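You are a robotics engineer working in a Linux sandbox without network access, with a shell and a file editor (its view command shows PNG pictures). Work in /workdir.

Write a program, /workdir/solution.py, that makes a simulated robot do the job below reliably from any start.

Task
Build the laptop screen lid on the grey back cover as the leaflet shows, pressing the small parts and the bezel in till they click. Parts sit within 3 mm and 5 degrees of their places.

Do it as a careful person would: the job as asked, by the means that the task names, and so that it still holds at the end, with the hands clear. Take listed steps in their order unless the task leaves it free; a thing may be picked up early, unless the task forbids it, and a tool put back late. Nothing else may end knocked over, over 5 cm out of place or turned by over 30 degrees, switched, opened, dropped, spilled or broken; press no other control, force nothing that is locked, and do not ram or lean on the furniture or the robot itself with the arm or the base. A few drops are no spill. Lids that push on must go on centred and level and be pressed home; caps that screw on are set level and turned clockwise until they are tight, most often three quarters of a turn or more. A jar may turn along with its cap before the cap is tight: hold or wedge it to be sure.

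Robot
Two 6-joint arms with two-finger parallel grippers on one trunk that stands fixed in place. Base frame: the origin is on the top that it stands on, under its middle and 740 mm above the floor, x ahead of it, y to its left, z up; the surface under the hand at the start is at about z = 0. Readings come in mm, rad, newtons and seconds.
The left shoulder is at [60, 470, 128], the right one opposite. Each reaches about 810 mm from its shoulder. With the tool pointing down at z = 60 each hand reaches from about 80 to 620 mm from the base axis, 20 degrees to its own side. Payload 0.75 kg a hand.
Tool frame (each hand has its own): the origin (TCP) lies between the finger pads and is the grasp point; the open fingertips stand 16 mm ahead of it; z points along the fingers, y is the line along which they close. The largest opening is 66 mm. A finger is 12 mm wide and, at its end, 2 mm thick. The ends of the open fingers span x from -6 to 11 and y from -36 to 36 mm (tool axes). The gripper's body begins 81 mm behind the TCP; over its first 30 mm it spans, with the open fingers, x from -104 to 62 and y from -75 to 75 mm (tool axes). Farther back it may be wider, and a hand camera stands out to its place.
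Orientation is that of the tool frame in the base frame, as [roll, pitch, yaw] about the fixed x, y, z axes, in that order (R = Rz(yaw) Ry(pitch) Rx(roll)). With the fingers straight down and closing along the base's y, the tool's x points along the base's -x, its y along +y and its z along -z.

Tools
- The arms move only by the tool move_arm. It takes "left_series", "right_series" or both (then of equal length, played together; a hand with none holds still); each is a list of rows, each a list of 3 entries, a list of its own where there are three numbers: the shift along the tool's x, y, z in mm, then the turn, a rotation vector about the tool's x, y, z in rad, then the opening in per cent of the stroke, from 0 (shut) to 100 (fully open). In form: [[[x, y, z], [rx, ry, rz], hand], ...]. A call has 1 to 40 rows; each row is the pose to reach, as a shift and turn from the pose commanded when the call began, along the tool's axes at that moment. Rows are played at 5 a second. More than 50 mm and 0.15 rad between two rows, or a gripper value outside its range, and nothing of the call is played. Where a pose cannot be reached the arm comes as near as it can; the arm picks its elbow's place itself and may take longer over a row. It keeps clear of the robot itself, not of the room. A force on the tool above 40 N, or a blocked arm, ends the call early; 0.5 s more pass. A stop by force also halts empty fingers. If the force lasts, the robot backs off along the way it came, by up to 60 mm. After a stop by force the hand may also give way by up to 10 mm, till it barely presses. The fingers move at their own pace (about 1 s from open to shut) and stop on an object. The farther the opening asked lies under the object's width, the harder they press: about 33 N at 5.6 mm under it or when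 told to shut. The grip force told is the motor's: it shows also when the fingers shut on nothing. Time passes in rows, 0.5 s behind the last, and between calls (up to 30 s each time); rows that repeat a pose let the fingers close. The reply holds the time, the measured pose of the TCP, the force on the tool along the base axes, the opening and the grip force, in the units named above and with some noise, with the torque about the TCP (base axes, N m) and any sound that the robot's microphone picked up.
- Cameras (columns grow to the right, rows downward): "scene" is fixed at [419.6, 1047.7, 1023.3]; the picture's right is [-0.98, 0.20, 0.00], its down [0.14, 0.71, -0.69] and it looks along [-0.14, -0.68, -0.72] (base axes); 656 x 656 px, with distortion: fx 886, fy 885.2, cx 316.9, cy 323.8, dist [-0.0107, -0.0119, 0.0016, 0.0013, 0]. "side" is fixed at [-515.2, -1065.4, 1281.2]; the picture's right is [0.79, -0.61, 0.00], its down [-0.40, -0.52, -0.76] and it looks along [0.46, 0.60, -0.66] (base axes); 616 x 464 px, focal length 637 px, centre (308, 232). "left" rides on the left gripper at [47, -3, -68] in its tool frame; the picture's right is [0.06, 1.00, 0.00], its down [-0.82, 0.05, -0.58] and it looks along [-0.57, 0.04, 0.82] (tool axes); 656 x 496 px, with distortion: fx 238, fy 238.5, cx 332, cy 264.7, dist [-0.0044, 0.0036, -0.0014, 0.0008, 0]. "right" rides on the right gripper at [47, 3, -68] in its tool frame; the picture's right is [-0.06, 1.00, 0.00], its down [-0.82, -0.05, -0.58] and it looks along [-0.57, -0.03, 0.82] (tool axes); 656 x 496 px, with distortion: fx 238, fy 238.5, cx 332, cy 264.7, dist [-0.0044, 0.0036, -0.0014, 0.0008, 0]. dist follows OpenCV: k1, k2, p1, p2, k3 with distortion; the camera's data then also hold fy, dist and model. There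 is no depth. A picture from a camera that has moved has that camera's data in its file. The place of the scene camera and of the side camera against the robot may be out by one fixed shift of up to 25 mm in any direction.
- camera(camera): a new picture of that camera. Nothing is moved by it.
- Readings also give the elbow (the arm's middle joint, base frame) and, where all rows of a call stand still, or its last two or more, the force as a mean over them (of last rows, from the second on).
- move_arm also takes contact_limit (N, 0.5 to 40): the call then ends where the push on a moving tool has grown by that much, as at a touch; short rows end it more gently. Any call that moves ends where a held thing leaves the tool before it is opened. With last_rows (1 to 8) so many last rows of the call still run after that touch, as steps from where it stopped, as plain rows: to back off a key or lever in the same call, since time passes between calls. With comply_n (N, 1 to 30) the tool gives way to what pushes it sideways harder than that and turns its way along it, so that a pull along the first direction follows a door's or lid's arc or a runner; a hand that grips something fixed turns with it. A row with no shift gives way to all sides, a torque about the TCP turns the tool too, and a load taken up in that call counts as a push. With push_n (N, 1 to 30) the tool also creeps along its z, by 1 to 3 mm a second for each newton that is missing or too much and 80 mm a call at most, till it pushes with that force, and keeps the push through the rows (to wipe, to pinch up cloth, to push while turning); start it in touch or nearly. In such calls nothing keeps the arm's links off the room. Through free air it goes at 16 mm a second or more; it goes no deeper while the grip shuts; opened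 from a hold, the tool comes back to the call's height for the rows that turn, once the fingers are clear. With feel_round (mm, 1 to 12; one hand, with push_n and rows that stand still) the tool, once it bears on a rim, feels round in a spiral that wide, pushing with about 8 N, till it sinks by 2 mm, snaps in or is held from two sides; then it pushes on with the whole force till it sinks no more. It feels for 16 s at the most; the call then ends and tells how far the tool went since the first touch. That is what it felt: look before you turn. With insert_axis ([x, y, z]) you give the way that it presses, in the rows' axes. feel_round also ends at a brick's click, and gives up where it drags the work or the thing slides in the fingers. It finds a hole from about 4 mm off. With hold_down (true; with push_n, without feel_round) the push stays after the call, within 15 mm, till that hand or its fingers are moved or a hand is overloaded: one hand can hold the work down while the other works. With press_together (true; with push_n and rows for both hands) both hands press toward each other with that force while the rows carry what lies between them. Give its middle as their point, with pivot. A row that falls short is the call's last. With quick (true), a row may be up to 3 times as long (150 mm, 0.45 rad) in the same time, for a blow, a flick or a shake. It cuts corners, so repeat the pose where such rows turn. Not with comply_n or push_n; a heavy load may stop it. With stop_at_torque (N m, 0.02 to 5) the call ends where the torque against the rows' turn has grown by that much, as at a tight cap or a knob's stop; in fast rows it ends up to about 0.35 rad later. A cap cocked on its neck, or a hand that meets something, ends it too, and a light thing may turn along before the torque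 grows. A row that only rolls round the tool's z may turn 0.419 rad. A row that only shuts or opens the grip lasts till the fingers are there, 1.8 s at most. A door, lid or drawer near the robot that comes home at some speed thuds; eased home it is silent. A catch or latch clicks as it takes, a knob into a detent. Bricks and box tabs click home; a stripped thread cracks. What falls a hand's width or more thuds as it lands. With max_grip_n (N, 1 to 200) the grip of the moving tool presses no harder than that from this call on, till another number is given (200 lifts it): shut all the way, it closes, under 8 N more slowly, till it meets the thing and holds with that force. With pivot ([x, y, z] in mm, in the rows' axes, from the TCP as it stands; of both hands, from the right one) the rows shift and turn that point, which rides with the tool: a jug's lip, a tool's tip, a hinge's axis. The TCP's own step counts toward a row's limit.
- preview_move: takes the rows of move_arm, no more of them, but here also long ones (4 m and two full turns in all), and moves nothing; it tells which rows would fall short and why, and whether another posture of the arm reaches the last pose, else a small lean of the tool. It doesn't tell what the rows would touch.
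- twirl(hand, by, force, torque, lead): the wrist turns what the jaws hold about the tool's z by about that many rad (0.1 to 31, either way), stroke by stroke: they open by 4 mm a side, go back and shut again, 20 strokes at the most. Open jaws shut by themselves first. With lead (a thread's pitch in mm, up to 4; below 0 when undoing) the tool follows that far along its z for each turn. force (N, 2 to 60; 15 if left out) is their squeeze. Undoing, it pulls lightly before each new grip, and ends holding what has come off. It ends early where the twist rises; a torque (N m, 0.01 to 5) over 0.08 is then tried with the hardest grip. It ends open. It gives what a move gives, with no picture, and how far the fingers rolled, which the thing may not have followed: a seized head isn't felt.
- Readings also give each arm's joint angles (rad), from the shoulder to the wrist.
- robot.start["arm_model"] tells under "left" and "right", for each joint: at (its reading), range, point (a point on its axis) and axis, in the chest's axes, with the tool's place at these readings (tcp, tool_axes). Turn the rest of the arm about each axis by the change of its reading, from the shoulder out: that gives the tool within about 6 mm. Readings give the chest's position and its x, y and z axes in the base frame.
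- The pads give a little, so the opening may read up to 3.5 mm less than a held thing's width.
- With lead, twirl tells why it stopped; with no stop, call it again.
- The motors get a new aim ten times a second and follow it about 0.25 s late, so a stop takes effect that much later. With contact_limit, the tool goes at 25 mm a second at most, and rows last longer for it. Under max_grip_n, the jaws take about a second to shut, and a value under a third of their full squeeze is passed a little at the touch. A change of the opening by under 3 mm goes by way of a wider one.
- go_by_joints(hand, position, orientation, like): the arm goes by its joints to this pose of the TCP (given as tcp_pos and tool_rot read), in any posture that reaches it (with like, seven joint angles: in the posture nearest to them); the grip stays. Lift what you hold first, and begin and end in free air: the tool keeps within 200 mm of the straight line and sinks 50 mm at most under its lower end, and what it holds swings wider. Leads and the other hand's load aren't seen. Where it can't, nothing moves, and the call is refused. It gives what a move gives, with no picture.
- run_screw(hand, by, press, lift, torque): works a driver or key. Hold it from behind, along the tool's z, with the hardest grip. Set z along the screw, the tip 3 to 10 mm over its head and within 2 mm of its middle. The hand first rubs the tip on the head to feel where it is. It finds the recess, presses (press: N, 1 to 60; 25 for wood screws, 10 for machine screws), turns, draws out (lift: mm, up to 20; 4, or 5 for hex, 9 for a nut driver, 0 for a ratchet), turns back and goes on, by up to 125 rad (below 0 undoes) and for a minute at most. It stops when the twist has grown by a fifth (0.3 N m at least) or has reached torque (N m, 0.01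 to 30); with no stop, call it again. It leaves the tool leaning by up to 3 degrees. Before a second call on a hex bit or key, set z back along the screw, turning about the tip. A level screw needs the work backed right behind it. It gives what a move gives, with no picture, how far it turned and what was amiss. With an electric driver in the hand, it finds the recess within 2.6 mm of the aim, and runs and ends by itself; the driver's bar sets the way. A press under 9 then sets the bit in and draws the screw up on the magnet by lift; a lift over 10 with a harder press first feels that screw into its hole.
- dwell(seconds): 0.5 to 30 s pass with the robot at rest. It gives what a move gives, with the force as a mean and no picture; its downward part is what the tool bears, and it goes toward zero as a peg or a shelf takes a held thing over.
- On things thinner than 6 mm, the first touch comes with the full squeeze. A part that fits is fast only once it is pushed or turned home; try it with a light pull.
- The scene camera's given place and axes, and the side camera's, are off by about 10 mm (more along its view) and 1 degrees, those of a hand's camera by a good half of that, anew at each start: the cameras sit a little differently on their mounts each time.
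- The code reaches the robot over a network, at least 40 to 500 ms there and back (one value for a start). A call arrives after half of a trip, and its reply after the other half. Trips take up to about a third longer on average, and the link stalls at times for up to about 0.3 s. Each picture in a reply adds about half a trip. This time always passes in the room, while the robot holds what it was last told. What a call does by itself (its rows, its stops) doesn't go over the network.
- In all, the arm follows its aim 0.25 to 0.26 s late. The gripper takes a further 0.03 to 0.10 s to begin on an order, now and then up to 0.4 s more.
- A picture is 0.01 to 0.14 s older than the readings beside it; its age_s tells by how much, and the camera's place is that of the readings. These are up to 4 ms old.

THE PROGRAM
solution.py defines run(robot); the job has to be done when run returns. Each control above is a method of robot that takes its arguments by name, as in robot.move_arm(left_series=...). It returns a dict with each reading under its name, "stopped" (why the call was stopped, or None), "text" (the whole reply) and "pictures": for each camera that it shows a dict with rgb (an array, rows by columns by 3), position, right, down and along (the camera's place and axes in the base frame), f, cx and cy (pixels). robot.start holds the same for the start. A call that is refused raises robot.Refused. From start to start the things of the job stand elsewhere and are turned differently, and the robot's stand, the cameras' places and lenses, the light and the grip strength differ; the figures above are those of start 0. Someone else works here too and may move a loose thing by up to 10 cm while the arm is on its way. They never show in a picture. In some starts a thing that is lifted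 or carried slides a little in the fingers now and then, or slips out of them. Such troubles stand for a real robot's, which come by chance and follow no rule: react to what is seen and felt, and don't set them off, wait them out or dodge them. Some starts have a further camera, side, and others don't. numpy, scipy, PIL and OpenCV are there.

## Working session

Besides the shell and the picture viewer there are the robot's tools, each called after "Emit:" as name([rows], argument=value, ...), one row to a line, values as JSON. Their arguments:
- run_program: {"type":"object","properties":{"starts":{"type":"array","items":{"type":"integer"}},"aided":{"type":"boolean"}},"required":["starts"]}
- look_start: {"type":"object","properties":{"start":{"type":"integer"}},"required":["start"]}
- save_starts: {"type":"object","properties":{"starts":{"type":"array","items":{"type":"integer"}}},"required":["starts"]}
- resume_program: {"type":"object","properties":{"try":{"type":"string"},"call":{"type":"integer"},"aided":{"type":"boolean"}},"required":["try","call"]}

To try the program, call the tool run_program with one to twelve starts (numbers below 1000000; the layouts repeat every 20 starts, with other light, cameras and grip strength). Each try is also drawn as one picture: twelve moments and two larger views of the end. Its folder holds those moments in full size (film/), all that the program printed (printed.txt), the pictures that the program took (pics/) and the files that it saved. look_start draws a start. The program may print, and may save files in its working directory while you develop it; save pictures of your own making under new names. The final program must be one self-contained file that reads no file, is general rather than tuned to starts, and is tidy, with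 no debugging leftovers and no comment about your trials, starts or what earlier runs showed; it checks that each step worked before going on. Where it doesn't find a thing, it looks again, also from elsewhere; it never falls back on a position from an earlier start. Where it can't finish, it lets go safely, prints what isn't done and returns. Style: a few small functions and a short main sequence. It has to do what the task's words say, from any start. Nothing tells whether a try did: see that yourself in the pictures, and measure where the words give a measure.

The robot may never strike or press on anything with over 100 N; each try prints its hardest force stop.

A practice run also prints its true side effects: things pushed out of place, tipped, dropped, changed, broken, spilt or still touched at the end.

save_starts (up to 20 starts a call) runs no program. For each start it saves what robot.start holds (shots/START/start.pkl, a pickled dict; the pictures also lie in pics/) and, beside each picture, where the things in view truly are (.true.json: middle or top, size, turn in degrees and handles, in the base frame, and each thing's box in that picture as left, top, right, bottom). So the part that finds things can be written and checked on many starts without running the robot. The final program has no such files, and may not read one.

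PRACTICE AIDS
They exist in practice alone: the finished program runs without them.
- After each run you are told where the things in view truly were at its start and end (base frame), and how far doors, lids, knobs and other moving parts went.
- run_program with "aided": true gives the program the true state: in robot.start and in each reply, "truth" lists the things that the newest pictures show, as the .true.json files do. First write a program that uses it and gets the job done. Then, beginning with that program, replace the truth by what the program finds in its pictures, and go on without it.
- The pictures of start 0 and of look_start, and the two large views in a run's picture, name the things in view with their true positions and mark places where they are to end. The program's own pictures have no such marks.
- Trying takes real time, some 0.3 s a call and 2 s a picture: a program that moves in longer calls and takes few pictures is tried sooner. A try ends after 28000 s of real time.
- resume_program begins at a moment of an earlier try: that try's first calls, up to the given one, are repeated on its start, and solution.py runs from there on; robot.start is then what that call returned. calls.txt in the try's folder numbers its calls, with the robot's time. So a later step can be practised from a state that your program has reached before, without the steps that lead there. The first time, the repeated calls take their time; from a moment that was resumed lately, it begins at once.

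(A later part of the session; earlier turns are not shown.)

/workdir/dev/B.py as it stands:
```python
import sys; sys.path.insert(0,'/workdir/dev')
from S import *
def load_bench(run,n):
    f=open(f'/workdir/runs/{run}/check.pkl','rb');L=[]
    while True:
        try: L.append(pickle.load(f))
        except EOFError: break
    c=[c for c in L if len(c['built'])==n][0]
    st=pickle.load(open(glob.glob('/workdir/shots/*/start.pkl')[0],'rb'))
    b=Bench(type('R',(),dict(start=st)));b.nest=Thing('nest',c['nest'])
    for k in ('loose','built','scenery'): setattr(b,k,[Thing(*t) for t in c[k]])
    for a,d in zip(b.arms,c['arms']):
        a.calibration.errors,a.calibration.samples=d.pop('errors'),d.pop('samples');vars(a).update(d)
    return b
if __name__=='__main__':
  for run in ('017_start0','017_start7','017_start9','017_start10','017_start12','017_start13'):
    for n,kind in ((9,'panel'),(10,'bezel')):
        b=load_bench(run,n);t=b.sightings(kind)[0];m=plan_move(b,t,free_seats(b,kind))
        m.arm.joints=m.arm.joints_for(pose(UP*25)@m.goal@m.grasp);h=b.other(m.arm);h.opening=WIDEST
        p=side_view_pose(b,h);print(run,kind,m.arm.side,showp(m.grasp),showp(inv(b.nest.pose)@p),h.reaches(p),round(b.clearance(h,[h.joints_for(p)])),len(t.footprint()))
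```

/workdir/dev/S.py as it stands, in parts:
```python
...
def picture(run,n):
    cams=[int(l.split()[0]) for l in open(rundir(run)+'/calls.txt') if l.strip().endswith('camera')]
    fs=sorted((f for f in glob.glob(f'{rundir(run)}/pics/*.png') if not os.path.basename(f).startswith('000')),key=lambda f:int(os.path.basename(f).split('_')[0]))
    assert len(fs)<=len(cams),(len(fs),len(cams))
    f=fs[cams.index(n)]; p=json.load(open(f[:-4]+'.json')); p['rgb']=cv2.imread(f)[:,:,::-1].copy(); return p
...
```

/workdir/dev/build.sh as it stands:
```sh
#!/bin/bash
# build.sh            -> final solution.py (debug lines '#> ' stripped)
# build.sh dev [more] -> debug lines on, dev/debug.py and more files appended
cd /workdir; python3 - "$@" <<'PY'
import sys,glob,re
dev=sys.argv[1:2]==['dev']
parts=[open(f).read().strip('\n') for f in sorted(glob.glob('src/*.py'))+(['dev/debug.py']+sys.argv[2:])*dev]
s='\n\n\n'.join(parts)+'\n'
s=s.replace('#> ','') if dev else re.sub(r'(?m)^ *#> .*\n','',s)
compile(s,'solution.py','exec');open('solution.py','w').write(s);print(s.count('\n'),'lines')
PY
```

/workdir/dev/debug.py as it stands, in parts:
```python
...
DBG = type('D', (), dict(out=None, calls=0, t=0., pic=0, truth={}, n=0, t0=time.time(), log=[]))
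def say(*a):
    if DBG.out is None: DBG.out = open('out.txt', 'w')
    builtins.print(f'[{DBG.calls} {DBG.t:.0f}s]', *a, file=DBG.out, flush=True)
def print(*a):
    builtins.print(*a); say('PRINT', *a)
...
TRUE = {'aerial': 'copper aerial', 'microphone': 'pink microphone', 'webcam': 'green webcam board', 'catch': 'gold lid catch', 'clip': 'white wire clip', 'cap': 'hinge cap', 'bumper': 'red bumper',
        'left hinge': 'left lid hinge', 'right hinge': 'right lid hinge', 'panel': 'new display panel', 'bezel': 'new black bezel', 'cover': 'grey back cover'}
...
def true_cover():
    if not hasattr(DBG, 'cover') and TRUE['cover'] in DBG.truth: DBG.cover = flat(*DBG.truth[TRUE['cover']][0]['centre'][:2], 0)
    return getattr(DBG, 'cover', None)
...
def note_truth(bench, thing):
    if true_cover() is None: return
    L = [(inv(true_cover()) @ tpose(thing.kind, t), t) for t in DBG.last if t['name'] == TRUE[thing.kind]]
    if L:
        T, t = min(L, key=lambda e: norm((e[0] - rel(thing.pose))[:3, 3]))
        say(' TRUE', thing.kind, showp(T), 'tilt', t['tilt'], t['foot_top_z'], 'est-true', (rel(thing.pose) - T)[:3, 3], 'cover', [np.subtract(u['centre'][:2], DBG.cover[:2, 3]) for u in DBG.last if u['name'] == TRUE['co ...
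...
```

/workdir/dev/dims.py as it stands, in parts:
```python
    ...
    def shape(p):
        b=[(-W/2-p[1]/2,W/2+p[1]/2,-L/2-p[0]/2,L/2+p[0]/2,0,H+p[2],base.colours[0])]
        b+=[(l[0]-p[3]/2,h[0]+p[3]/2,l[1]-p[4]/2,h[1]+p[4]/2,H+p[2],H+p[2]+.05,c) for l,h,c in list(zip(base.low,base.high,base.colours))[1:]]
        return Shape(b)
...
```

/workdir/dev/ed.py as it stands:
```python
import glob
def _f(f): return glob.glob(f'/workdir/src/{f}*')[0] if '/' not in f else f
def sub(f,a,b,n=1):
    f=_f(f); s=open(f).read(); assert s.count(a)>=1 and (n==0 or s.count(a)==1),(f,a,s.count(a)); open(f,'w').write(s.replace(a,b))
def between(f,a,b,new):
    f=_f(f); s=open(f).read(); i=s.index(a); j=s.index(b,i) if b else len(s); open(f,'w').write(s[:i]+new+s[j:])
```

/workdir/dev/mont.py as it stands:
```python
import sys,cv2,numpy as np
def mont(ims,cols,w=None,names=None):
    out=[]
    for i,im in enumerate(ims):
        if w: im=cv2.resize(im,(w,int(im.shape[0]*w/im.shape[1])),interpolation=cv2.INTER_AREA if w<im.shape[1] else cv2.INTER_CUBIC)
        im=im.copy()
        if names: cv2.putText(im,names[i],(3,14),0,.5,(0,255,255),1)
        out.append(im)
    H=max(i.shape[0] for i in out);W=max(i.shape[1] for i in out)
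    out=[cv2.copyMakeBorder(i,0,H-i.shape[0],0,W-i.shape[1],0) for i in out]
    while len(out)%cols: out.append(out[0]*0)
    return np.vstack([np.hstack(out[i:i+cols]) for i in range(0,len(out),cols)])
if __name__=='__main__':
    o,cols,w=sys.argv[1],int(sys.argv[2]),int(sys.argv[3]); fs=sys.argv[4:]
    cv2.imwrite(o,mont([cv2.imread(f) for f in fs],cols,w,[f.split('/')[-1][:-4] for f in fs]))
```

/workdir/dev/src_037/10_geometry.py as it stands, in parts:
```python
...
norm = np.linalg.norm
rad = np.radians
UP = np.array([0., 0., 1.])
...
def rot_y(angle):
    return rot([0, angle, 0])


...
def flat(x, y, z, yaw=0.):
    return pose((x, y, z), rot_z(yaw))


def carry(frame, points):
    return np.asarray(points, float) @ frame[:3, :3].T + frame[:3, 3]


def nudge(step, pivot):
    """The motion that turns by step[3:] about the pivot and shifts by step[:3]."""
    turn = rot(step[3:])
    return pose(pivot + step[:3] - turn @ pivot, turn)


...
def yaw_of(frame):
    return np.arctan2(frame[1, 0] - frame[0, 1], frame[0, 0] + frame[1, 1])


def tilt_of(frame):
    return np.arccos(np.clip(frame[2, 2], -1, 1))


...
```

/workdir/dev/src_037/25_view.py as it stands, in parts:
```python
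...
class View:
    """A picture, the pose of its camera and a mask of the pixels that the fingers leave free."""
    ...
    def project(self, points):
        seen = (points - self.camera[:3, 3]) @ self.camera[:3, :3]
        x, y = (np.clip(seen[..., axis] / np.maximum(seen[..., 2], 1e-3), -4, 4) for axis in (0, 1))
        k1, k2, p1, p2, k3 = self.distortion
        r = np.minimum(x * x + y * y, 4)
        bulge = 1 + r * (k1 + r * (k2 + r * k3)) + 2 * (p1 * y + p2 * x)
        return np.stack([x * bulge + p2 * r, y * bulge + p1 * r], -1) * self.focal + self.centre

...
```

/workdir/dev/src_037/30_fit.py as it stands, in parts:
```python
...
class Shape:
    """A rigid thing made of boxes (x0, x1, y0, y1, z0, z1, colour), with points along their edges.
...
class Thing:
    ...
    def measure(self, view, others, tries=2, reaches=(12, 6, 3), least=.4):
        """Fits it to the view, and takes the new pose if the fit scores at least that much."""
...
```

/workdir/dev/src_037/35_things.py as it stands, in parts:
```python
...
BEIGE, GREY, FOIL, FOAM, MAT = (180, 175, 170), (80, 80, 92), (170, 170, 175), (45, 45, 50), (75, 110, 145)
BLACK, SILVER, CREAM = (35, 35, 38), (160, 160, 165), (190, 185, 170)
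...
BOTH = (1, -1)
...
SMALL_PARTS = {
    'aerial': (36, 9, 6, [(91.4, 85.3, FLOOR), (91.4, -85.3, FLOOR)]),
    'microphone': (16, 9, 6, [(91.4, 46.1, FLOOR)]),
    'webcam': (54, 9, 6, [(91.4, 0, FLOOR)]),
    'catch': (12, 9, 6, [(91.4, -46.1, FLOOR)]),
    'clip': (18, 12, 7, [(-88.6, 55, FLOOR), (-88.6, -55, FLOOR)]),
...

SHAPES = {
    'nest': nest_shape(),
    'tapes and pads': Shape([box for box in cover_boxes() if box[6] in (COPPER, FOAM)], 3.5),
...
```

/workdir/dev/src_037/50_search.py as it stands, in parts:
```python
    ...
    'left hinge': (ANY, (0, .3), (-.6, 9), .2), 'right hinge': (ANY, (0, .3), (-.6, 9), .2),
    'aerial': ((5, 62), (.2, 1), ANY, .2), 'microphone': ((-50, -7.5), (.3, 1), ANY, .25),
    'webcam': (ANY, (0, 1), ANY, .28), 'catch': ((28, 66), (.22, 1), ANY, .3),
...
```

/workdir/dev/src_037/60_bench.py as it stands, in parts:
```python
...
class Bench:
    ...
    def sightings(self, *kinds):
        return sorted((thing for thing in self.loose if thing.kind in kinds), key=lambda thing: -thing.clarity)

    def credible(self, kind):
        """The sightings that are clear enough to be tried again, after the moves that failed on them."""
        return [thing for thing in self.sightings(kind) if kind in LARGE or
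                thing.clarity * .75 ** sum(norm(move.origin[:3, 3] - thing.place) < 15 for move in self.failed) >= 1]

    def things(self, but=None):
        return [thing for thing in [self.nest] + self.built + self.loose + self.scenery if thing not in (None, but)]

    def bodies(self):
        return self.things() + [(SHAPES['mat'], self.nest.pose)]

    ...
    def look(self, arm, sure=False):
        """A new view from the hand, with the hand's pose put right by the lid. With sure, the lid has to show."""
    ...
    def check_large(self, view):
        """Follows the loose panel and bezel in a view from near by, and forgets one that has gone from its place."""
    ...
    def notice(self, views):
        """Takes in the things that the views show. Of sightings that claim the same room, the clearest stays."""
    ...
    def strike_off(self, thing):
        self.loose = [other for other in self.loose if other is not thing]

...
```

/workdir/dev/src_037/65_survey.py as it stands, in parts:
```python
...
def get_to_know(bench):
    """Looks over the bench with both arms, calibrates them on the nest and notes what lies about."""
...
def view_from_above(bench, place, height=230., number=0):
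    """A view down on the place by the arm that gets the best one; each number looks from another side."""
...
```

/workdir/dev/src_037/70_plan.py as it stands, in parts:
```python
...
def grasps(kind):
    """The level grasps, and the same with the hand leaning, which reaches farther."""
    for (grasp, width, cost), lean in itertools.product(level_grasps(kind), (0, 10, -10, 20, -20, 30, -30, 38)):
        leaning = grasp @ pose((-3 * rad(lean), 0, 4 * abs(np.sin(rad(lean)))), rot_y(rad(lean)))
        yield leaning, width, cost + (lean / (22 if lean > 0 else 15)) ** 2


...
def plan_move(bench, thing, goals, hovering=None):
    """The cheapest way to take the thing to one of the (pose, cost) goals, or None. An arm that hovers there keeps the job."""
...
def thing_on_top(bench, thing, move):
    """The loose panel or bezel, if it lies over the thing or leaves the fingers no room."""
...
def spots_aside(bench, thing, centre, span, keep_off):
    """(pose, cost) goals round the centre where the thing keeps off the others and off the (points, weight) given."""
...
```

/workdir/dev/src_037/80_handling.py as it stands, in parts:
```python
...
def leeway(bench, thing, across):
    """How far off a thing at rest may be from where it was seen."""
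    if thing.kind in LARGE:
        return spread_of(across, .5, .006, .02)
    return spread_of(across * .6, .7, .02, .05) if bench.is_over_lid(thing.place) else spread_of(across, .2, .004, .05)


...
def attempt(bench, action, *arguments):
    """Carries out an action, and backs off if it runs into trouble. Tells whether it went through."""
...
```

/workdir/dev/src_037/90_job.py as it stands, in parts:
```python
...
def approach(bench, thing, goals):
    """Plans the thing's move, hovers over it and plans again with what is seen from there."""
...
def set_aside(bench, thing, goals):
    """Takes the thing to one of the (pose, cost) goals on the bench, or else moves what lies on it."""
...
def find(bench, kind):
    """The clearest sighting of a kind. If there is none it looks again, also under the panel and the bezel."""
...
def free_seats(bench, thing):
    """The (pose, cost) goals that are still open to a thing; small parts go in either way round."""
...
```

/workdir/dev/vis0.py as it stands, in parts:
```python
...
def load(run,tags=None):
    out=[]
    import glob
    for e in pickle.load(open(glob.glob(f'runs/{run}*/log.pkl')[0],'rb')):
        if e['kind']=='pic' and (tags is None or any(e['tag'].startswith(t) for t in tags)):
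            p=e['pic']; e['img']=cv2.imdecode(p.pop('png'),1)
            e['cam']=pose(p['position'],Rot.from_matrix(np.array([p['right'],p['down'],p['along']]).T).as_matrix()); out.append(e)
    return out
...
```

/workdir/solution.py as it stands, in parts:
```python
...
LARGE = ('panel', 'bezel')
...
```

```bash
cd /workdir && python3 - <<'E'
import sys;sys.path.insert(0,'dev')
from ed import *
sub('35',"SHAPES = {\n",'''def hollow_cap_shape():
    walls = [(s * 5.1, s * 6.3, -14.8, 14.8) for s in BOTH] + [(-5.1, 5.1, s * 13.6, s * 14.8) for s in BOTH]
    return Shape([(*wall, .2, 7.8, BLACK) for wall in walls],
                 rounded=[(-5.1, 5.1, -13.6, 13.6, 7, 7.8, BLACK), (-5.1, 5.1, -13.6, 13.6, 6.5, 7, FOAM)])


def rolled(shape, quarters):
    """The shape as it lies after so many quarter turns about its length."""
    corners = rot_y(quarters * np.pi / 2) @ np.dstack([shape.low, shape.high])
    low, high = corners.min((0, 2)), corners.max((0, 2))
    corners -= [[(low[0] + high[0]) / 2], [0], [low[2] - shape.low[:, 2].min()]]
    return Shape([(*box.ravel(), colour) for box, colour in zip(corners, shape.colours)])


SHAPES = {
''')
f=glob.glob('src/35*')[0];open(f,'a').write('''# the small parts upright, on one long side, upside down and on the other long side
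ATTITUDES = {kind: [SHAPES[kind]] + [rolled(hollow_cap_shape() if kind == 'cap' else SHAPES[kind], k) for k in (1, 2, 3)]
             for kind in SMALL_PARTS}
''')
sub('70',"(0, 10, -10, 20, -20, 30, -30, 38)","(0, 10, -10, 20, -20, 30, -30, 38, -38)")
E
cat > dev/x_roll.py <<'E'
def keepv(label, view, thing, k):
    with open('att.pkl', 'ab') as f:
        b = DBG.bench
        pickle.dump(dict(label=label, n=view.n, camera=view.camera.copy(), free=cv2.imencode('.png', view.free)[1], kind=thing.kind, pose=thing.pose, k=k, nest=b.nest.pose, cover=true_cover(),
                         others=[(t.kind, t.pose) for t in b.things(thing)], truth=[t for t in DBG.last if t['name'] == TRUE[thing.kind]]), f)
def x_roll(bench, thing, way):
    shapes = ATTITUDES[thing.kind]; k = shapes.index(thing.shape)
    spots = [spot for s in BOTH for spot in spots_aside(bench, thing, bench.nest.place + [-100, s * 220, 0], 50, [])]
    width, _, height = thing.shape.size
    middle = height / 2 * UP
    tipping = nudge(np.array([0, 0, (width - height) / 2 + 1, 0, way * rad(76), 0]), middle)
    set_aside(bench, thing, [(spot @ tipping, cost) for spot, cost in spots] + [(spot, cost + 15) for spot, cost in spots])
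    tipped = tilt_of(thing.pose) > rad(45)
    if tipped: thing.shape = shapes[(k + way) % 4]
    thing.pose = flat(*carry(thing.pose, middle)[:2], 0, yaw_of(thing.pose))
    return tipped
def build(bench):
    get_to_know(bench)
    import zlib
    kinds = ['cap', 'cap', 'cap', 'catch', 'clip', 'microphone', 'aerial', 'webcam']
    kind = KINDS.get(round(bench.arms[0].robot.start['left_tcp_pos'][0]), 'cap')
    L = [t for t in bench.credible(kind) if t.clarity > 1.3 and not thing_on_top(bench, t, plan_move(bench, t, free_seats(bench, t)))]
    thing = L[0] if L else find(bench, kind)
    say('KIND', kind); print(kind)
    global find_again
    def find_again(bench, arm, th):
        view = bench.look(arm); bench.check_large(view)
        th.spread = leeway(bench, th, 4)
        if th.measure(view, bench.bodies(), 8).score < .45:
            bench.notice([view]); new = [t for t in bench.sightings(th.kind) if t is not th and norm(t.place - th.place) < 120]
            if new: th.pose = new[0].pose; bench.strike_off(new[0]); print('moved')
        keepv('hover', view, th, ATTITUDES[kind].index(th.shape)); note_truth(bench, th)
    rolls = 0
    for _ in range(12):
        done = []
        attempt(bench, lambda b: done.append(x_roll(b, thing, 1 if rolls < 4 else -1)))
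        if done and done[0]:
            rolls += 1; bench.failed = []
            for number in range(3 if rolls < 4 else 1):
                keepv('above', view_from_above(bench, thing.place, 250, number), thing, ATTITUDES[kind].index(thing.shape))
            say('ROLLED', rolls); note_truth(bench, thing)
        if rolls == 6: break
    bench.sounds.clear()
    move = approach(bench, thing, free_seats(bench, thing))
    if kind != 'cap': attempt(bench, put_in, move)
    print('rolls', rolls, bench.sounds)
E
python3 - <<'E'
import pickle,glob
kinds=['cap','catch','clip','microphone','aerial','webcam','cap','cap','cap','clip','aerial','catch']
K={}
S=[]
for s in range(20):
    st=pickle.load(open(f'/workdir/shots/{s}/start.pkl','rb'));x=st['left_tcp_pos'][0]
    if abs(x-round(x))<.35 and round(x) not in K and len(K)<12: K[round(x)]=kinds[len(K)];S.append(s)
print(K,S)
open('/workdir/dev/x_roll.py','a').write(f'KINDS = {K}\n')
E
./dev/build.sh dev dev/x_roll.py
```

```text
{341: 'cap', 340: 'catch', 326: 'clip', 287: 'microphone', 374: 'aerial', 411: 'webcam', 313: 'cap', 279: 'cap', 345: 'cap', 304: 'clip', 344: 'aerial'} [1, 3, 5, 7, 8, 9, 10, 11, 14, 16, 18]
2193 lines
```

```bash
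cd /workdir && python3 - <<'E'
import sys;sys.path.insert(0,'dev')
from ed import *
sub('/workdir/dev/x_roll.py',"    def find_again(bench, arm, th):\n","    old = find_again\n    def find_again(bench, arm, th):\n        if th.kind in LARGE: return old(bench, arm, th)\n")
E
./dev/build.sh dev dev/x_roll.py; python3 -c "
import solution as s
for k,v in s.ATTITUDES.items(): print(k,[(x.size.round(1).tolist(),len(x.points)) for x in v])"; rm -f out.txt
```

```text
2195 lines
aerial [([8.6, 35.6, 5.7], 332), ([5.7, 35.6, 8.6], 332), ([8.6, 35.6, 5.7], 332), ([5.7, 35.6, 8.6], 332)]
microphone [([8.6, 15.6, 5.6], 112), ([5.6, 15.6, 8.6], 100), ([8.6, 15.6, 5.6], 100), ([5.6, 15.6, 8.6], 100)]
webcam [([8.6, 53.6, 5.7], 436), ([5.7, 53.6, 8.6], 436), ([8.6, 53.6, 5.7], 436), ([5.7, 53.6, 8.6], 436)]
catch [([8.6, 11.6, 5.6], 84), ([5.6, 11.6, 8.6], 84), ([8.6, 11.6, 5.6], 84), ([5.6, 11.6, 8.6], 84)]
clip [([11.6, 17.6, 6.6], 124), ([6.6, 17.6, 11.6], 124), ([11.6, 17.6, 6.6], 124), ([6.6, 17.6, 11.6], 124)]
cap [([12.6, 29.6, 7.6], 180), ([7.6, 29.6, 12.6], 672), ([12.6, 29.6, 7.6], 672), ([7.6, 29.6, 12.6], 672)]
bumper [([6.6, 15.6, 7.6], 100), ([7.6, 15.6, 6.6], 100), ([6.6, 15.6, 7.6], 100), ([7.6, 15.6, 6.6], 100)]
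```

Emit:
run_program(starts=[1,3,5,7,8,9,10,11,14,16], aided=true)

```text
start 1: the program ran to its end; ended at 542 s after 273 calls; force stops 0; side effects: none; picture: runs/038_start1/film.png
truly, at the start (base frame, mm): new display panel middle [312.0, 199.0, 26.0], turned 104.0 degrees; left lid hinge middle [518.0, 51.0, 5.0], turned -180.0 degrees; hinge cap middle [90.0, 27.0, 4.0], turned -48.0 degrees; copper aerial middle [182.0, -108.0, 3.0], turned -94.0 degrees; white wire clip middle [201.0, -33.0, 3.0], turned 65.0 degrees; right lid hinge middle [396.0, -496.0, 5.0], turned -178.0 degrees; hinge cap middle [109.0, -193.0, 4.0], turned 139.0 degrees; copper aerial middle [524.0, -282.0, 3.0], turned -80.0 degrees; white wire clip middle [142.0, 61.0, 3.0], turned -39.0 degrees; green webcam board middle [486.0, 215.0, 3.0], turned 42.0 degrees; pink microphone middle [150.0, -342.0, 3.0], turned 122.0 degrees; gold lid catch middle [195.0, -198.0, 3.0], turned -16.0 degrees; new black bezel middle [378.0, -415.0, 17.0], turned 0.0 degrees; red bumper middle [392.0, 425.0, 4.0], turned 2.0 degrees; red bumper middle [424.0, -386.0, 4.0], turned 148.0 degrees; grey back cover middle [363.0, -50.0, 11.0], turned -90.0 degrees
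truly, at the end (base frame, mm): 
cap
rolls 1 []
not fitted: left hinge, right hinge, aerial, aerial, microphone, webcam, catch, clip, clip, panel, bezel, cap, cap, bumper, bumper

start 3: the program ran to its end; ended at 537 s after 245 calls; force stops 0; side effects: none; picture: runs/038_start3/film.png
truly, at the start (base frame, mm): new display panel middle [152.0, 114.0, 15.0], turned -85.0 degrees; left lid hinge middle [518.0, 0.0, 5.0], turned -180.0 degrees; hinge cap middle [456.0, 103.0, 4.0], turned 6.0 degrees; copper aerial middle [288.0, 143.0, 3.0], turned 151.0 degrees; white wire clip middle [332.0, 112.0, 3.0], turned 129.0 degrees; right lid hinge middle [518.0, -200.0, 5.0], turned 0.0 degrees; hinge cap middle [188.0, -98.0, 4.0], turned -7.0 degrees; copper aerial middle [385.0, -459.0, 3.0], turned -127.0 degrees; white wire clip middle [516.0, -307.0, 3.0], turned -41.0 degrees; pink microphone middle [284.0, -307.0, 3.0], turned 148.0 degrees; gold lid catch middle [188.0, -285.0, 3.0], turned 40.0 degrees; new black bezel middle [378.0, -465.0, 17.0], turned 0.0 degrees; red bumper middle [375.0, 114.0, 4.0], turned -65.0 degrees; red bumper middle [149.0, -168.0, 4.0], turned 156.0 degrees; grey back cover middle [363.0, -100.0, 11.0], turned -90.0 degrees; screen lid leaflet middle [649.0, -100.0, 133.0], turned -90.0 degrees
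truly, at the end (base frame, mm): new display panel middle [152.0, 114.0, 15.0], turned -85.0 degrees; left lid hinge middle [518.0, 0.0, 5.0], turned -180.0 degrees; hinge cap middle [456.0, 103.0, 4.0], turned 6.0 degrees; copper aerial middle [288.0, 143.0, 3.0], turned 151.0 degrees; white wire clip middle [332.0, 112.0, 3.0], turned 129.0 degrees; right lid hinge middle [518.0, -200.0, 5.0], turned 0.0 degrees; hinge cap middle [188.0, -98.0, 4.0], turned -7.0 degrees; copper aerial middle [385.0, -459.0, 3.0], turned -127.0 degrees; white wire clip middle [516.0, -307.0, 3.0], turned -41.0 degrees; pink microphone middle [284.0, -307.0, 3.0], turned 148.0 degrees; gold lid catch middle [455.0, -145.0, 12.0], turned -90.0 degrees; new black bezel middle [375.0, -463.0, 17.0], turned 0.0 degrees; red bumper middle [375.0, 114.0, 4.0], turned -65.0 degrees; red bumper middle [149.0, -168.0, 4.0], turned 156.0 degrees; open computer case middle [388.0, 700.0, 32.0], turned -90.0 degrees; mini computer leaflet middle [649.0, 700.0, 133.0], turned -90.0 degrees
catch
the catch did not click
rolls 6 []
not fitted: left hinge, right hinge, aerial, aerial, microphone, webcam, catch, clip, clip, panel, bezel, cap, cap, bumper, bumper

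start 5: the program ran to its end; ended at 541 s after 274 calls; force stops 0; side effects: none; picture: runs/038_start5/film.png
truly, at the start (base frame, mm): new display panel middle [360.0, 388.0, 22.0], turned 171.0 degrees; left lid hinge middle [468.0, 51.0, 5.0], turned -180.0 degrees; hinge cap middle [134.0, 17.0, 4.0], turned 146.0 degrees; copper aerial middle [192.0, 222.0, 3.0], turned -72.0 degrees; white wire clip middle [170.0, -171.0, 3.0], turned 33.0 degrees; right lid hinge middle [523.0, -368.0, 5.0], turned -97.0 degrees; hinge cap middle [233.0, -249.0, 4.0], turned 41.0 degrees; copper aerial middle [182.0, -270.0, 3.0], turned 77.0 degrees; white wire clip middle [351.0, -264.0, 3.0], turned 142.0 degrees; green webcam board middle [263.0, 179.0, 3.0], turned -43.0 degrees; pink microphone middle [335.0, -365.0, 3.0], turned -87.0 degrees; gold lid catch middle [460.0, -194.0, 3.0], turned 77.0 degrees; new black bezel middle [328.0, -415.0, 17.0], turned 0.0 degrees; red bumper middle [86.0, -17.0, 4.0], turned -33.0 degrees; red bumper middle [419.0, -274.0, 4.0], turned 73.0 degrees; grey back cover middle [313.0, -50.0, 11.0], turned -90.0 degrees
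truly, at the end (base frame, mm): new display panel middle [360.0, 388.0, 22.0], turned 171.0 degrees; left lid hinge middle [468.0, 51.0, 5.0], turned -180.0 degrees; hinge cap middle [134.0, 17.0, 4.0], turned 146.0 degrees; copper aerial middle [192.0, 222.0, 3.0], turned -72.0 degrees; white wire clip middle [170.0, -171.0, 3.0], turned 33.0 degrees; right lid hinge middle [523.0, -368.0, 5.0], turned -97.0 degrees; hinge cap middle [233.0, -249.0, 4.0], turned 41.0 degrees; copper aerial middle [182.0, -270.0, 3.0], turned 77.0 degrees; white wire clip middle [223.0, 5.0, 12.0], turned 90.0 degrees; green webcam board middle [263.0, 179.0, 3.0], turned -43.0 degrees; pink microphone middle [335.0, -365.0, 3.0], turned -87.0 degrees; gold lid catch middle [460.0, -194.0, 3.0], turned 77.0 degrees; new black bezel middle [328.0, -415.0, 17.0], turned 0.0 degrees; red bumper middle [86.0, -17.0, 4.0], turned -33.0 degrees; red bumper middle [419.0, -274.0, 4.0], turned 73.0 degrees; thumb nut middle [338.0, 682.0, 63.0], turned -90.0 degrees
clip
rolls 0 ['snap']
not fitted: right hinge, aerial, aerial, microphone, webcam, catch, clip, clip, panel, bezel, cap, cap, bumper, bumper

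start 7: the program ran to its end; ended at 550 s after 243 calls; force stops 0; side effects: none; picture: runs/038_start7/film.png
truly, at the start (base frame, mm): new display panel middle [319.0, -16.0, 25.0], turned -19.0 degrees; left lid hinge middle [518.0, 51.0, 5.0], turned -180.0 degrees; hinge cap middle [432.0, 149.0, 4.0], turned 154.0 degrees; copper aerial middle [382.0, 161.0, 3.0], turned 157.0 degrees; white wire clip middle [544.0, 233.0, 3.0], turned 124.0 degrees; right lid hinge middle [518.0, -150.0, 5.0], turned 0.0 degrees; hinge cap middle [251.0, -279.0, 4.0], turned -150.0 degrees; copper aerial middle [340.0, -255.0, 3.0], turned -74.0 degrees; white wire clip middle [332.0, -356.0, 3.0], turned 18.0 degrees; green webcam board middle [239.0, 148.0, 3.0], turned -14.0 degrees; pink microphone middle [334.0, -471.0, 3.0], turned 24.0 degrees; gold lid catch middle [407.0, -279.0, 3.0], turned -148.0 degrees; new black bezel middle [378.0, -415.0, 17.0], turned 0.0 degrees; red bumper middle [390.0, -400.0, 4.0], turned -38.0 degrees; grey back cover middle [363.0, -50.0, 11.0], turned -90.0 degrees; screen lid leaflet middle [649.0, -50.0, 133.0], turned -90.0 degrees
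truly, at the end (base frame, mm): new display panel middle [320.0, -17.0, 25.0], turned -19.0 degrees; left lid hinge middle [518.0, 51.0, 5.0], turned -180.0 degrees; hinge cap middle [432.0, 149.0, 4.0], turned 154.0 degrees; copper aerial middle [382.0, 161.0, 3.0], turned 157.0 degrees; white wire clip middle [544.0, 233.0, 3.0], turned 124.0 degrees; right lid hinge middle [518.0, -150.0, 5.0], turned 0.0 degrees; hinge cap middle [251.0, -279.0, 4.0], turned -150.0 degrees; copper aerial middle [340.0, -255.0, 3.0], turned -74.0 degrees; white wire clip middle [332.0, -356.0, 3.0], turned 18.0 degrees; green webcam board middle [239.0, 148.0, 3.0], turned -14.0 degrees; pink microphone middle [457.0, -6.0, 19.0], turned -87.0 degrees; gold lid catch middle [407.0, -279.0, 3.0], turned -148.0 degrees; new black bezel middle [378.0, -415.0, 17.0], turned 0.0 degrees; red bumper middle [194.0, -39.0, 4.0], turned -49.0 degrees; red bumper middle [390.0, -400.0, 4.0], turned -38.0 degrees
microphone
the microphone stands proud of its seat
rolls 6 []
not fitted: left hinge, right hinge, aerial, aerial, microphone, webcam, catch, clip, clip, panel, bezel, cap, cap, bumper, bumper

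start 8: the program ran to its end; ended at 564 s after 291 calls; force stops 0; side effects: none; picture: runs/038_start8/film.png
truly, at the start (base frame, mm): new display panel middle [403.0, 396.0, 20.0], turned -85.0 degrees; left lid hinge middle [518.0, 100.0, 5.0], turned -180.0 degrees; hinge cap middle [428.0, 211.0, 4.0], turned -112.0 degrees; copper aerial middle [176.0, 267.0, 3.0], turned 13.0 degrees; white wire clip middle [147.0, 35.0, 3.0], turned -123.0 degrees; right lid hinge middle [518.0, -100.0, 5.0], turned 0.0 degrees; hinge cap middle [345.0, -335.0, 4.0], turned -149.0 degrees; copper aerial middle [119.0, -175.0, 3.0], turned 160.0 degrees; white wire clip middle [341.0, -246.0, 3.0], turned -93.0 degrees; green webcam board middle [212.0, 47.0, 3.0], turned 95.0 degrees; pink microphone middle [396.0, -256.0, 3.0], turned 174.0 degrees; gold lid catch middle [424.0, -201.0, 3.0], turned 154.0 degrees; new black bezel middle [377.0, -382.0, 14.0], turned -2.0 degrees; red bumper middle [276.0, 211.0, 4.0], turned -148.0 degrees; red bumper middle [305.0, -187.0, 4.0], turned 164.0 degrees; grey back cover middle [363.0, 0.0, 11.0], turned -90.0 degrees
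truly, at the end (base frame, mm): new display panel middle [403.0, 396.0, 20.0], turned -85.0 degrees; left lid hinge middle [518.0, 100.0, 5.0], turned -180.0 degrees; hinge cap middle [428.0, 211.0, 4.0], turned -112.0 degrees; copper aerial middle [176.0, 267.0, 3.0], turned 13.0 degrees; white wire clip middle [147.0, 35.0, 3.0], turned -123.0 degrees; right lid hinge middle [508.0, -57.0, 5.0], turned 2.0 degrees; hinge cap middle [345.0, -335.0, 4.0], turned -149.0 degrees; copper aerial middle [454.0, -85.0, 12.0], turned -90.0 degrees; white wire clip middle [341.0, -246.0, 3.0], turned -93.0 degrees; green webcam board middle [212.0, 47.0, 3.0], turned 95.0 degrees; pink microphone middle [396.0, -256.0, 3.0], turned 174.0 degrees; gold lid catch middle [424.0, -201.0, 3.0], turned 154.0 degrees; new black bezel middle [377.0, -382.0, 14.0], turned -2.0 degrees; red bumper middle [276.0, 211.0, 4.0], turned -148.0 degrees; red bumper middle [305.0, -187.0, 4.0], turned 164.0 degrees; blue air duct middle [411.0, 800.0, 27.0], turned -90.0 degrees
aerial
rolls 0 ['snap']
not fitted: right hinge, aerial, aerial, microphone, webcam, catch, clip, clip, panel, bezel, cap, cap, bumper, bumper

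start 9: the program ran to its end; ended at 510 s after 204 calls; force stops 0; side effects: none; picture: runs/038_start9/film.png
truly, at the start (base frame, mm): new display panel middle [235.0, 320.0, 21.0], turned -5.0 degrees; left lid hinge middle [518.0, 100.0, 5.0], turned -180.0 degrees; hinge cap middle [188.0, -125.0, 4.0], turned -58.0 degrees; copper aerial middle [491.0, 257.0, 3.0], turned -73.0 degrees; white wire clip middle [408.0, 277.0, 3.0], turned 135.0 degrees; right lid hinge middle [281.0, -189.0, 5.0], turned -90.0 degrees; hinge cap middle [204.0, 31.0, 4.0], turned 168.0 degrees; copper aerial middle [518.0, -322.0, 3.0], turned 67.0 degrees; white wire clip middle [515.0, -236.0, 3.0], turned 88.0 degrees; green webcam board middle [192.0, 136.0, 3.0], turned 17.0 degrees; pink microphone middle [155.0, -169.0, 3.0], turned 89.0 degrees; gold lid catch middle [423.0, -192.0, 3.0], turned -79.0 degrees; new black bezel middle [342.0, -389.0, 14.0], turned 1.0 degrees; red bumper middle [200.0, -56.0, 4.0], turned 165.0 degrees; grey back cover middle [363.0, 0.0, 11.0], turned -90.0 degrees; screen lid leaflet middle [649.0, 0.0, 133.0], turned -90.0 degrees
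truly, at the end (base frame, mm): new display panel middle [235.0, 320.0, 21.0], turned -5.0 degrees; left lid hinge middle [518.0, 100.0, 5.0], turned -180.0 degrees; hinge cap middle [188.0, -125.0, 4.0], turned -58.0 degrees; copper aerial middle [491.0, 257.0, 3.0], turned -73.0 degrees; white wire clip middle [408.0, 277.0, 3.0], turned 135.0 degrees; right lid hinge middle [281.0, -189.0, 5.0], turned -90.0 degrees; hinge cap middle [204.0, 31.0, 4.0], turned 168.0 degrees; copper aerial middle [518.0, -322.0, 3.0], turned 67.0 degrees; white wire clip middle [515.0, -236.0, 3.0], turned 88.0 degrees; green webcam board middle [455.0, 0.0, 12.0], turned -90.0 degrees; pink microphone middle [155.0, -169.0, 3.0], turned 89.0 degrees; gold lid catch middle [423.0, -192.0, 3.0], turned -79.0 degrees; new black bezel middle [342.0, -389.0, 14.0], turned 1.0 degrees; red bumper middle [200.0, -56.0, 4.0], turned 165.0 degrees; red brace middle [388.0, 800.0, 52.0], turned -90.0 degrees; drive caddy middle [388.0, 800.0, 43.0], turned -90.0 degrees
webcam
the webcam does not sit in its seat
rolls 6 []
not fitted: left hinge, right hinge, aerial, aerial, microphone, webcam, catch, clip, clip, panel, bezel, cap, cap, bumper, bumper

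start 10: the program ran to its end; ended at 499 s after 204 calls; force stops 0; side effects: none; picture: runs/038_start10/film.png
truly, at the start (base frame, mm): new display panel middle [321.0, 162.0, 26.0], turned 127.0 degrees; left lid hinge middle [518.0, 151.0, 5.0], turned -180.0 degrees; hinge cap middle [169.0, 69.0, 4.0], turned 61.0 degrees; copper aerial middle [156.0, 181.0, 3.0], turned 165.0 degrees; white wire clip middle [528.0, 368.0, 3.0], turned 163.0 degrees; right lid hinge middle [518.0, -50.0, 5.0], turned 0.0 degrees; hinge cap middle [146.0, 7.0, 4.0], turned -10.0 degrees; copper aerial middle [416.0, -272.0, 3.0], turned 137.0 degrees; white wire clip middle [211.0, 88.0, 3.0], turned -135.0 degrees; green webcam board middle [188.0, 282.0, 3.0], turned 178.0 degrees; pink microphone middle [296.0, -145.0, 3.0], turned -104.0 degrees; gold lid catch middle [206.0, -129.0, 3.0], turned -169.0 degrees; new black bezel middle [378.0, -315.0, 17.0], turned 0.0 degrees; red bumper middle [83.0, 91.0, 4.0], turned -104.0 degrees; red bumper middle [180.0, -98.0, 4.0], turned -66.0 degrees; grey back cover middle [363.0, 50.0, 11.0], turned -90.0 degrees
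truly, at the end (base frame, mm): new display panel middle [321.0, 162.0, 26.0], turned 127.0 degrees; left lid hinge middle [518.0, 151.0, 5.0], turned -180.0 degrees; hinge cap middle [169.0, 69.0, 4.0], turned 61.0 degrees; copper aerial middle [156.0, 181.0, 3.0], turned 165.0 degrees; white wire clip middle [528.0, 368.0, 3.0], turned 163.0 degrees; right lid hinge middle [518.0, -50.0, 5.0], turned 0.0 degrees; hinge cap middle [257.0, -177.0, 4.0], turned 32.0 degrees; copper aerial middle [416.0, -272.0, 3.0], turned 137.0 degrees; white wire clip middle [211.0, 88.0, 3.0], turned -135.0 degrees; green webcam board middle [188.0, 282.0, 3.0], turned 178.0 degrees; pink microphone middle [296.0, -145.0, 3.0], turned -104.0 degrees; gold lid catch middle [206.0, -129.0, 3.0], turned -169.0 degrees; new black bezel middle [377.0, -315.0, 17.0], turned 2.0 degrees; red bumper middle [83.0, 91.0, 4.0], turned -104.0 degrees; red bumper middle [180.0, -98.0, 4.0], turned -66.0 degrees; thumb nut middle [388.0, 782.0, 63.0], turned -90.0 degrees
cap
rolls 6 []
not fitted: left hinge, right hinge, aerial, aerial, microphone, webcam, catch, clip, clip, panel, bezel, cap, cap, bumper, bumper

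start 11: the program ran to its end; ended at 449 s after 189 calls; force stops 0; side effects: none; picture: runs/038_start11/film.png
truly, at the start (base frame, mm): new display panel middle [330.0, 192.0, 26.0], turned -43.0 degrees; left lid hinge middle [468.0, 150.0, 5.0], turned -180.0 degrees; hinge cap middle [93.0, 39.0, 4.0], turned -150.0 degrees; copper aerial middle [315.0, 337.0, 3.0], turned -50.0 degrees; right lid hinge middle [468.0, -50.0, 5.0], turned 0.0 degrees; hinge cap middle [303.0, -155.0, 4.0], turned -122.0 degrees; copper aerial middle [441.0, -215.0, 3.0], turned -119.0 degrees; white wire clip middle [264.0, -179.0, 3.0], turned -46.0 degrees; green webcam board middle [80.0, 182.0, 3.0], turned -20.0 degrees; pink microphone middle [412.0, -158.0, 3.0], turned 12.0 degrees; gold lid catch middle [117.0, -213.0, 3.0], turned -79.0 degrees; new black bezel middle [328.0, -315.0, 17.0], turned 0.0 degrees; red bumper middle [147.0, -50.0, 4.0], turned 107.0 degrees; red bumper middle [202.0, -194.0, 4.0], turned 80.0 degrees; grey back cover middle [313.0, 50.0, 11.0], turned -90.0 degrees; screen lid leaflet middle [601.0, 33.0, 133.0], turned -90.0 degrees
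truly, at the end (base frame, mm): new display panel middle [330.0, 192.0, 26.0], turned -43.0 degrees; left lid hinge middle [468.0, 150.0, 5.0], turned -180.0 degrees; hinge cap middle [118.0, -145.0, 6.0], turned -150.0 degrees; copper aerial middle [315.0, 337.0, 3.0], turned -50.0 degrees; right lid hinge middle [468.0, -50.0, 5.0], turned 0.0 degrees; hinge cap middle [216.0, -148.0, 6.0], turned -150.0 degrees; copper aerial middle [441.0, -215.0, 3.0], turned -119.0 degrees; white wire clip middle [264.0, -179.0, 3.0], turned -46.0 degrees; green webcam board middle [80.0, 182.0, 3.0], turned -20.0 degrees; pink microphone middle [412.0, -158.0, 3.0], turned 12.0 degrees; gold lid catch middle [117.0, -213.0, 3.0], turned -79.0 degrees; new black bezel middle [328.0, -315.0, 17.0], turned 0.0 degrees; red bumper middle [147.0, -50.0, 4.0], turned 107.0 degrees; red bumper middle [202.0, -194.0, 4.0], turned 80.0 degrees
cap
moved
rolls 6 []
not fitted: left hinge, right hinge, aerial, aerial, microphone, webcam, catch, clip, clip, panel, bezel, cap, cap, bumper, bumper

start 14: the program ran to its end; ended at 457 s after 185 calls; force stops 0; side effects: none; picture: runs/038_start14/film.png
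truly, at the start (base frame, mm): new display panel middle [364.0, -11.0, 27.0], turned 46.0 degrees; left lid hinge middle [518.0, 1.0, 5.0], turned -180.0 degrees; hinge cap middle [183.0, 148.0, 4.0], turned -40.0 degrees; copper aerial middle [417.0, 309.0, 3.0], turned 74.0 degrees; white wire clip middle [210.0, 44.0, 3.0], turned -75.0 degrees; right lid hinge middle [518.0, -200.0, 5.0], turned 0.0 degrees; hinge cap middle [184.0, -109.0, 4.0], turned -81.0 degrees; copper aerial middle [181.0, -221.0, 3.0], turned -104.0 degrees; white wire clip middle [449.0, -312.0, 3.0], turned -107.0 degrees; green webcam board middle [141.0, 48.0, 3.0], turned 59.0 degrees; pink microphone middle [213.0, -269.0, 3.0], turned 35.0 degrees; gold lid catch middle [380.0, -317.0, 3.0], turned -86.0 degrees; new black bezel middle [378.0, -465.0, 17.0], turned 0.0 degrees; red bumper middle [364.0, 237.0, 4.0], turned 117.0 degrees; red bumper middle [553.0, -371.0, 4.0], turned -143.0 degrees; grey back cover middle [363.0, -100.0, 11.0], turned -90.0 degrees
truly, at the end (base frame, mm): 
cap
rolls 6 []
not fitted: left hinge, right hinge, aerial, aerial, microphone, webcam, catch, clip, clip, panel, bezel, cap, cap, bumper, bumper

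start 16: the program ran to its end; ended at 494 s after 222 calls; force stops 0; side effects: none; picture: runs/038_start16/film.png
truly, at the start (base frame, mm): new display panel middle [178.0, 244.0, 22.0], turned -129.0 degrees; left lid hinge middle [333.0, 388.0, 5.0], turned 35.0 degrees; hinge cap middle [66.0, 145.0, 4.0], turned 160.0 degrees; copper aerial middle [466.0, 170.0, 3.0], turned 179.0 degrees; right lid hinge middle [468.0, -50.0, 5.0], turned 0.0 degrees; hinge cap middle [327.0, -247.0, 4.0], turned 137.0 degrees; copper aerial middle [50.0, -158.0, 3.0], turned -153.0 degrees; white wire clip middle [384.0, -159.0, 3.0], turned 84.0 degrees; green webcam board middle [453.0, 254.0, 3.0], turned -157.0 degrees; pink microphone middle [355.0, -197.0, 3.0], turned -79.0 degrees; gold lid catch middle [312.0, -158.0, 3.0], turned -71.0 degrees; new black bezel middle [328.0, -315.0, 17.0], turned 0.0 degrees; red bumper middle [52.0, 46.0, 4.0], turned -165.0 degrees; grey back cover middle [313.0, 50.0, 11.0], turned -90.0 degrees; screen lid leaflet middle [599.0, 50.0, 133.0], turned -90.0 degrees
truly, at the end (base frame, mm): new display panel middle [178.0, 244.0, 22.0], turned -129.0 degrees; left lid hinge middle [333.0, 388.0, 5.0], turned 35.0 degrees; hinge cap middle [66.0, 145.0, 4.0], turned 160.0 degrees; copper aerial middle [466.0, 170.0, 3.0], turned 179.0 degrees; right lid hinge middle [468.0, -50.0, 5.0], turned 0.0 degrees; hinge cap middle [327.0, -247.0, 4.0], turned 137.0 degrees; copper aerial middle [50.0, -158.0, 3.0], turned -153.0 degrees; white wire clip middle [224.0, -5.0, 12.0], turned 90.0 degrees; green webcam board middle [453.0, 254.0, 3.0], turned -157.0 degrees; pink microphone middle [355.0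, -197.0, 3.0], turned -79.0 degrees; gold lid catch middle [312.0, -158.0, 3.0], turned -71.0 degrees; new black bezel middle [328.0, -315.0, 17.0], turned 0.0 degrees; red bumper middle [52.0, 46.0, 4.0], turned -165.0 degrees; thumb nut middle [338.0, 782.0, 63.0], turned -90.0 degrees; red brace middle [338.0, 850.0, 52.0], turned -90.0 degrees; drive caddy middle [338.0, 850.0, 43.0], turned -90.0 degrees
clip
the clip did not click
rolls 6 []
not fitted: left hinge, right hinge, aerial, aerial, microphone, webcam, catch, clip, clip, panel, bezel, cap, cap, bumper, bumper
```

```bash
cd /workdir && cat dev/S.py | cut -c1-200 | head -30; cat > dev/att.py <<'E'
from B import *
def recs(run):
    f=open(f'/workdir/runs/{run}/att.pkl','rb');L=[]
    while True:
        try: L.append(pickle.load(f))
        except EOFError: return L
def view_of(run,r):
    v=View({**picture(run,r['n']),'n':r['n']},r['camera']);v.free=cv2.imdecode(r['free'],0);v.n=r['n'];return v
RUNS=[d.split('/')[-1] for d in sorted(glob.glob('/workdir/runs/038_*'))]
if __name__=='__main__':
    rows=[]
    for run in RUNS:
        L=[r for r in recs(run) if r['label']=='hover'];K=[r for i,r in enumerate(L) if i and r['k']!=L[i-1]['k']]
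        if len(K)<6: continue
        row=[]
        for r in K[:6]:
            v=view_of(run,r);c=v.project(r['pose'][:3,3][None]+[0,0,4])[0]
            im=cv2.getRectSubPix(np.ascontiguousarray(v.rgb).astype('u1'),(110,60),tuple(c));im=cv2.resize((255*(im/255)**.6).astype('u1'),None,fx=2,fy=2,interpolation=cv2.INTER_CUBIC)
            cv2.putText(im,f"{run[9:]} k{r['k']}",(3,12),0,.45,(255,255,0),1);row.append(im)
        rows.append(np.hstack(row))
    cv2.imwrite('/workdir/view/v.png',np.vstack(rows)[:,:,::-1])
E
cd dev && python3 att.py; cd ..; for s in 1 5 8; do grep "== move" runs/038_start$s/out.txt | tail -2; done; grep -A12 "TOUCH" runs/038_start7/out.txt | cut -c1-190 | tail -32
```

```text
import glob,pickle,json,sys,time,os
for _f in sorted(glob.glob('/workdir/src/*.py')): exec(compile(open(_f).read(),_f,'exec'))
sys.path.insert(0,'/workdir/dev')
from mont import mont
np.set_printoptions(suppress=True,precision=1,linewidth=200)
def show(d): return np.array2string(np.r_[d[:3], np.degrees(d[3:])], precision=1)
def showp(T): return show(np.r_[T[:3, 3], Rotation.from_matrix(T[:3, :3]).as_euler('xyz')])
def wr(n,im): cv2.imwrite(f'/workdir/view/{n}.png',np.ascontiguousarray(im[:,:,::-1]))
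def rundir(r): return glob.glob(f'/workdir/runs/{r}')[0]
def picture(run,n):
    cams=[int(l.split()[0]) for l in open(rundir(run)+'/calls.txt') if l.strip().endswith('camera')]
    fs=sorted((f for f in glob.glob(f'{rundir(run)}/pics/*.png') if not os.path.basename(f).startswith('000')),key=lambda f:int(os.path.basename(f).split('_')[0]))
    assert len(fs)<=len(cams),(len(fs),len(cams))
    f=fs[cams.index(n)]; p=json.load(open(f[:-4]+'.json')); p['rgb']=cv2.imread(f)[:,:,::-1].copy(); return p
def fits(run):
    out=[];f=open(rundir(run)+'/fits.pkl','rb')
    while True:
        try: out.append(pickle.load(f))
        except EOFError: return out
def view_of(run,e):
    v=View(picture(run,e['n']),e['camera']); v.free=cv2.imdecode(e['free'],0); v.n=e['n']; v.spread=spread_of(2,1,.008,.008); v.pivot=carry(v.camera,(0,0,83)); return v
def bodies_of(e): return [(SHAPES[k],T) for k,T in e['bodies'] if k in SHAPES]
def overlay(v,bodies,others=(),k=2,im=None,col=(0,255,0)):
    P,D,W,w,_=visible_edges(v,bodies,others)
    if im is None: im=cv2.resize(v.rgb,None,fx=k,fy=k,interpolation=cv2.INTER_CUBIC)
    if not len(P): return im
    u,n,_=v.edge_normals(P,D)
    o,st=edge_candidates(v,u,n,W,3);j=(st*np.exp(-o*o/4)).argmax(1)
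    for i,a in enumerate(u):
        p=(a*k+(k-1)/2); good=st[i,j[i]]*np.exp(-.5*(o[i,j[i]]/1.2)**2)>.3
[254 510s] == move cap right 16.5 grasp [0.  0.  4.6 0.  0.  0. ] from [ 264.5 -265.7    0.     0.     0.    62.8] to [ 265.5 -264.5    0.     0.     0.    62.6]
[270 536s] == move cap right 1.5 grasp [0.  0.  4.6 0.  0.  0. ] from [ 264.6 -266.7    0.     0.     0.    62.5] to [ 265.6 -161.4   12.     0.     0.     2.6]
[236 482s] == move clip right 15.3 grasp [ 0.   0.   3.6  0.   0.  90. ] from [ 250.  -263.8    0.     0.     0.    57.4] to [ 252.  -261.8    0.     0.     0.    57.2]
[251 505s] == move clip right 0.0 grasp [ 0.   0.   3.6  0.   0.  90. ] from [ 249.4 -264.4    0.     0.     0.    57.6] to [227.3  23.    9.    0.    0.   -2.8]
[238 479s] == move aerial right 15.0 grasp [ 0.   0.   2.6  0.   0.  90. ] from [ 256.8 -216.     0.     0.     0.    58.7] to [ 257.8 -215.7    0.     0.     0.    58.9]
[257 508s] == move aerial right 0.0 grasp [ 0.   0.   2.6  0.   0.  90. ] from [ 256.9 -215.6    0.     0.     0.    58.6] to [447.5 -82.8   9.    0.    0.  178.9]
[213 505s] press 2 [ 1.9 -2.3  6.4 -0.  -0.4 -0.3] [-0.9, 3.0, 9.5] 7.7
[214 507s] travel left [453.5  12.1  38.1   0.   20.   89.7] [25.] off [0, 0]
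[216 508s]  fix left 216 0.49/45 [ 1.3 -0.1 -0.3  0.2  0.  -1.1]
[216 508s]  see microphone 216 0.67/11 [ 0.   0.3 -0.1  0.  -0.  -0. ] [94.1 48.4 32.7  0.4 -0.  -1.2]
[216 508s]  TRUE microphone [93. 49. 32.  0.  0.  0.] tilt 180 [32.0, 39.0] est-true [ 1.1 -0.9  0.8] cover [array([0., 0.])]
[220 513s]  fix left 220 0.52/42 [-0.2 -0.4 -0.1  0.  -0.  -0.2]
[220 513s] miss [-0.4  0.9 -6.5 -0.2  0.5 -0.1]
[220 513s]  TRUE microphone [90. 47. 16.  0.  0.  1.] tilt 180 [16.0, 23.0] est-true [ 1.3 -1.3  1. ] cover [array([0., 0.])]
[221 516s] press 0 [ 1.  -1.3  6.6  0.  -0.7  0.2] [-1.0, 0.6, 5.7] 7.7
[221 516s] TOUCH microphone [ 1.  -1.3  6.6  0.  -0.7  0.2]
[222 518s] press 2 [ 2.2 -2.8  6.4 -0.5 -0.8  0.4] [-1.3, 1.2, 9.8] 7.7
[223 519s] travel left [453.5  12.1  38.1   0.   20.   89.7] [25.] off [0, 0]
[225 521s]  fix left 225 0.50/47 [ 1.1 -0.1 -0.5  0.1  0.  -1.1]
[225 521s]  see microphone 225 0.66/11 [ 0.   0.4 -0.1  0.  -0.  -0. ] [94.3 47.8 35.   0.2 -0.1 -1. ]
[225 521s]  TRUE microphone [93. 48. 35.  0.  0.  0.] tilt 180 [35.0, 41.0] est-true [ 1.3 -0.6  0.1] cover [array([0., 0.])]
[228 525s]  fix left 228 0.55/43 [-0.1  0.2 -0.3  0.   0.  -0.1]
[228 525s] miss [-0.7  0.4 -5.6 -0.2  1.   0.3]
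[228 525s]  TRUE microphone [90. 48. 16.  0.  0.  1.] tilt 179 [16.0, 22.0] est-true [ 1.  -1.1  0.1] cover [array([0., 0.])]
[229 527s] press 0 [ 0.3  0.5  6.2  0.2 -1.2 -0.3] [-4.3, 2.6, 5.5] 7.7
[229 527s] TOUCH microphone [ 0.3  0.5  6.2  0.2 -1.2 -0.3]
[230 529s] press 2 [ 1.5 -0.7  6.4  0.1 -1.1 -0.4] [-4.5, 5.7, 8.6] 7.7
[235 535s]  fix left 235 0.77/207 [-1.1  0.4  0.3 -0.2 -0.1  1.2]
[235 535s]  see microphone 235 0.39/14 [ 0.7  0.   0.3  0.   0.  -0.1] [91.4 46.1  9.7  0.   0.   0. ]
[235 535s]  see microphone 235 0.55/16 [ 0.7 -0.8  0.3  0.1 -0.1  3.1] [91.4 46.1  9.7  0.   0.   0. ]
[235 535s] SITS microphone 0.43 [0.  0.  0.7 0.  0.  0. ]
[235 535s]  TRUE microphone [92. 45. 16.  0.  0.  3.] tilt 178 [16.0, 23.0] est-true [-0.6  1.1 -6.3] cover [array([0., 0.])]
[235 535s] travel left [453.5   8.1  34.9   0.   22.9  89.7] [28.] off [0, 0]
[237 538s]  fix left 237 0.89/58 [ 0.   0.2 -0.3  0.1 -0.   0. ]
[239 541s] poke [91.4 46.1 15. ] 0 [ 2.7 -1.3  7.9 -0.6 -0.6 -0.1] [-3.2, 3.4, 6.3]
[240 543s] poke [91.4 46.1 15. ] 3 [ 3.7 -2.1  7.9 -0.7 -0.7 -0.1] [-3.3, 3.2, 7.0]
[242 546s]  TRUE microphone [94. 44. 16.  0.  0.  3.] tilt 178 [16.0, 23.0] est-true [-2.6  2.1 -6.3] cover [array([0., 0.])]
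[242 546s] PRINT the microphone stands proud of its seat
```

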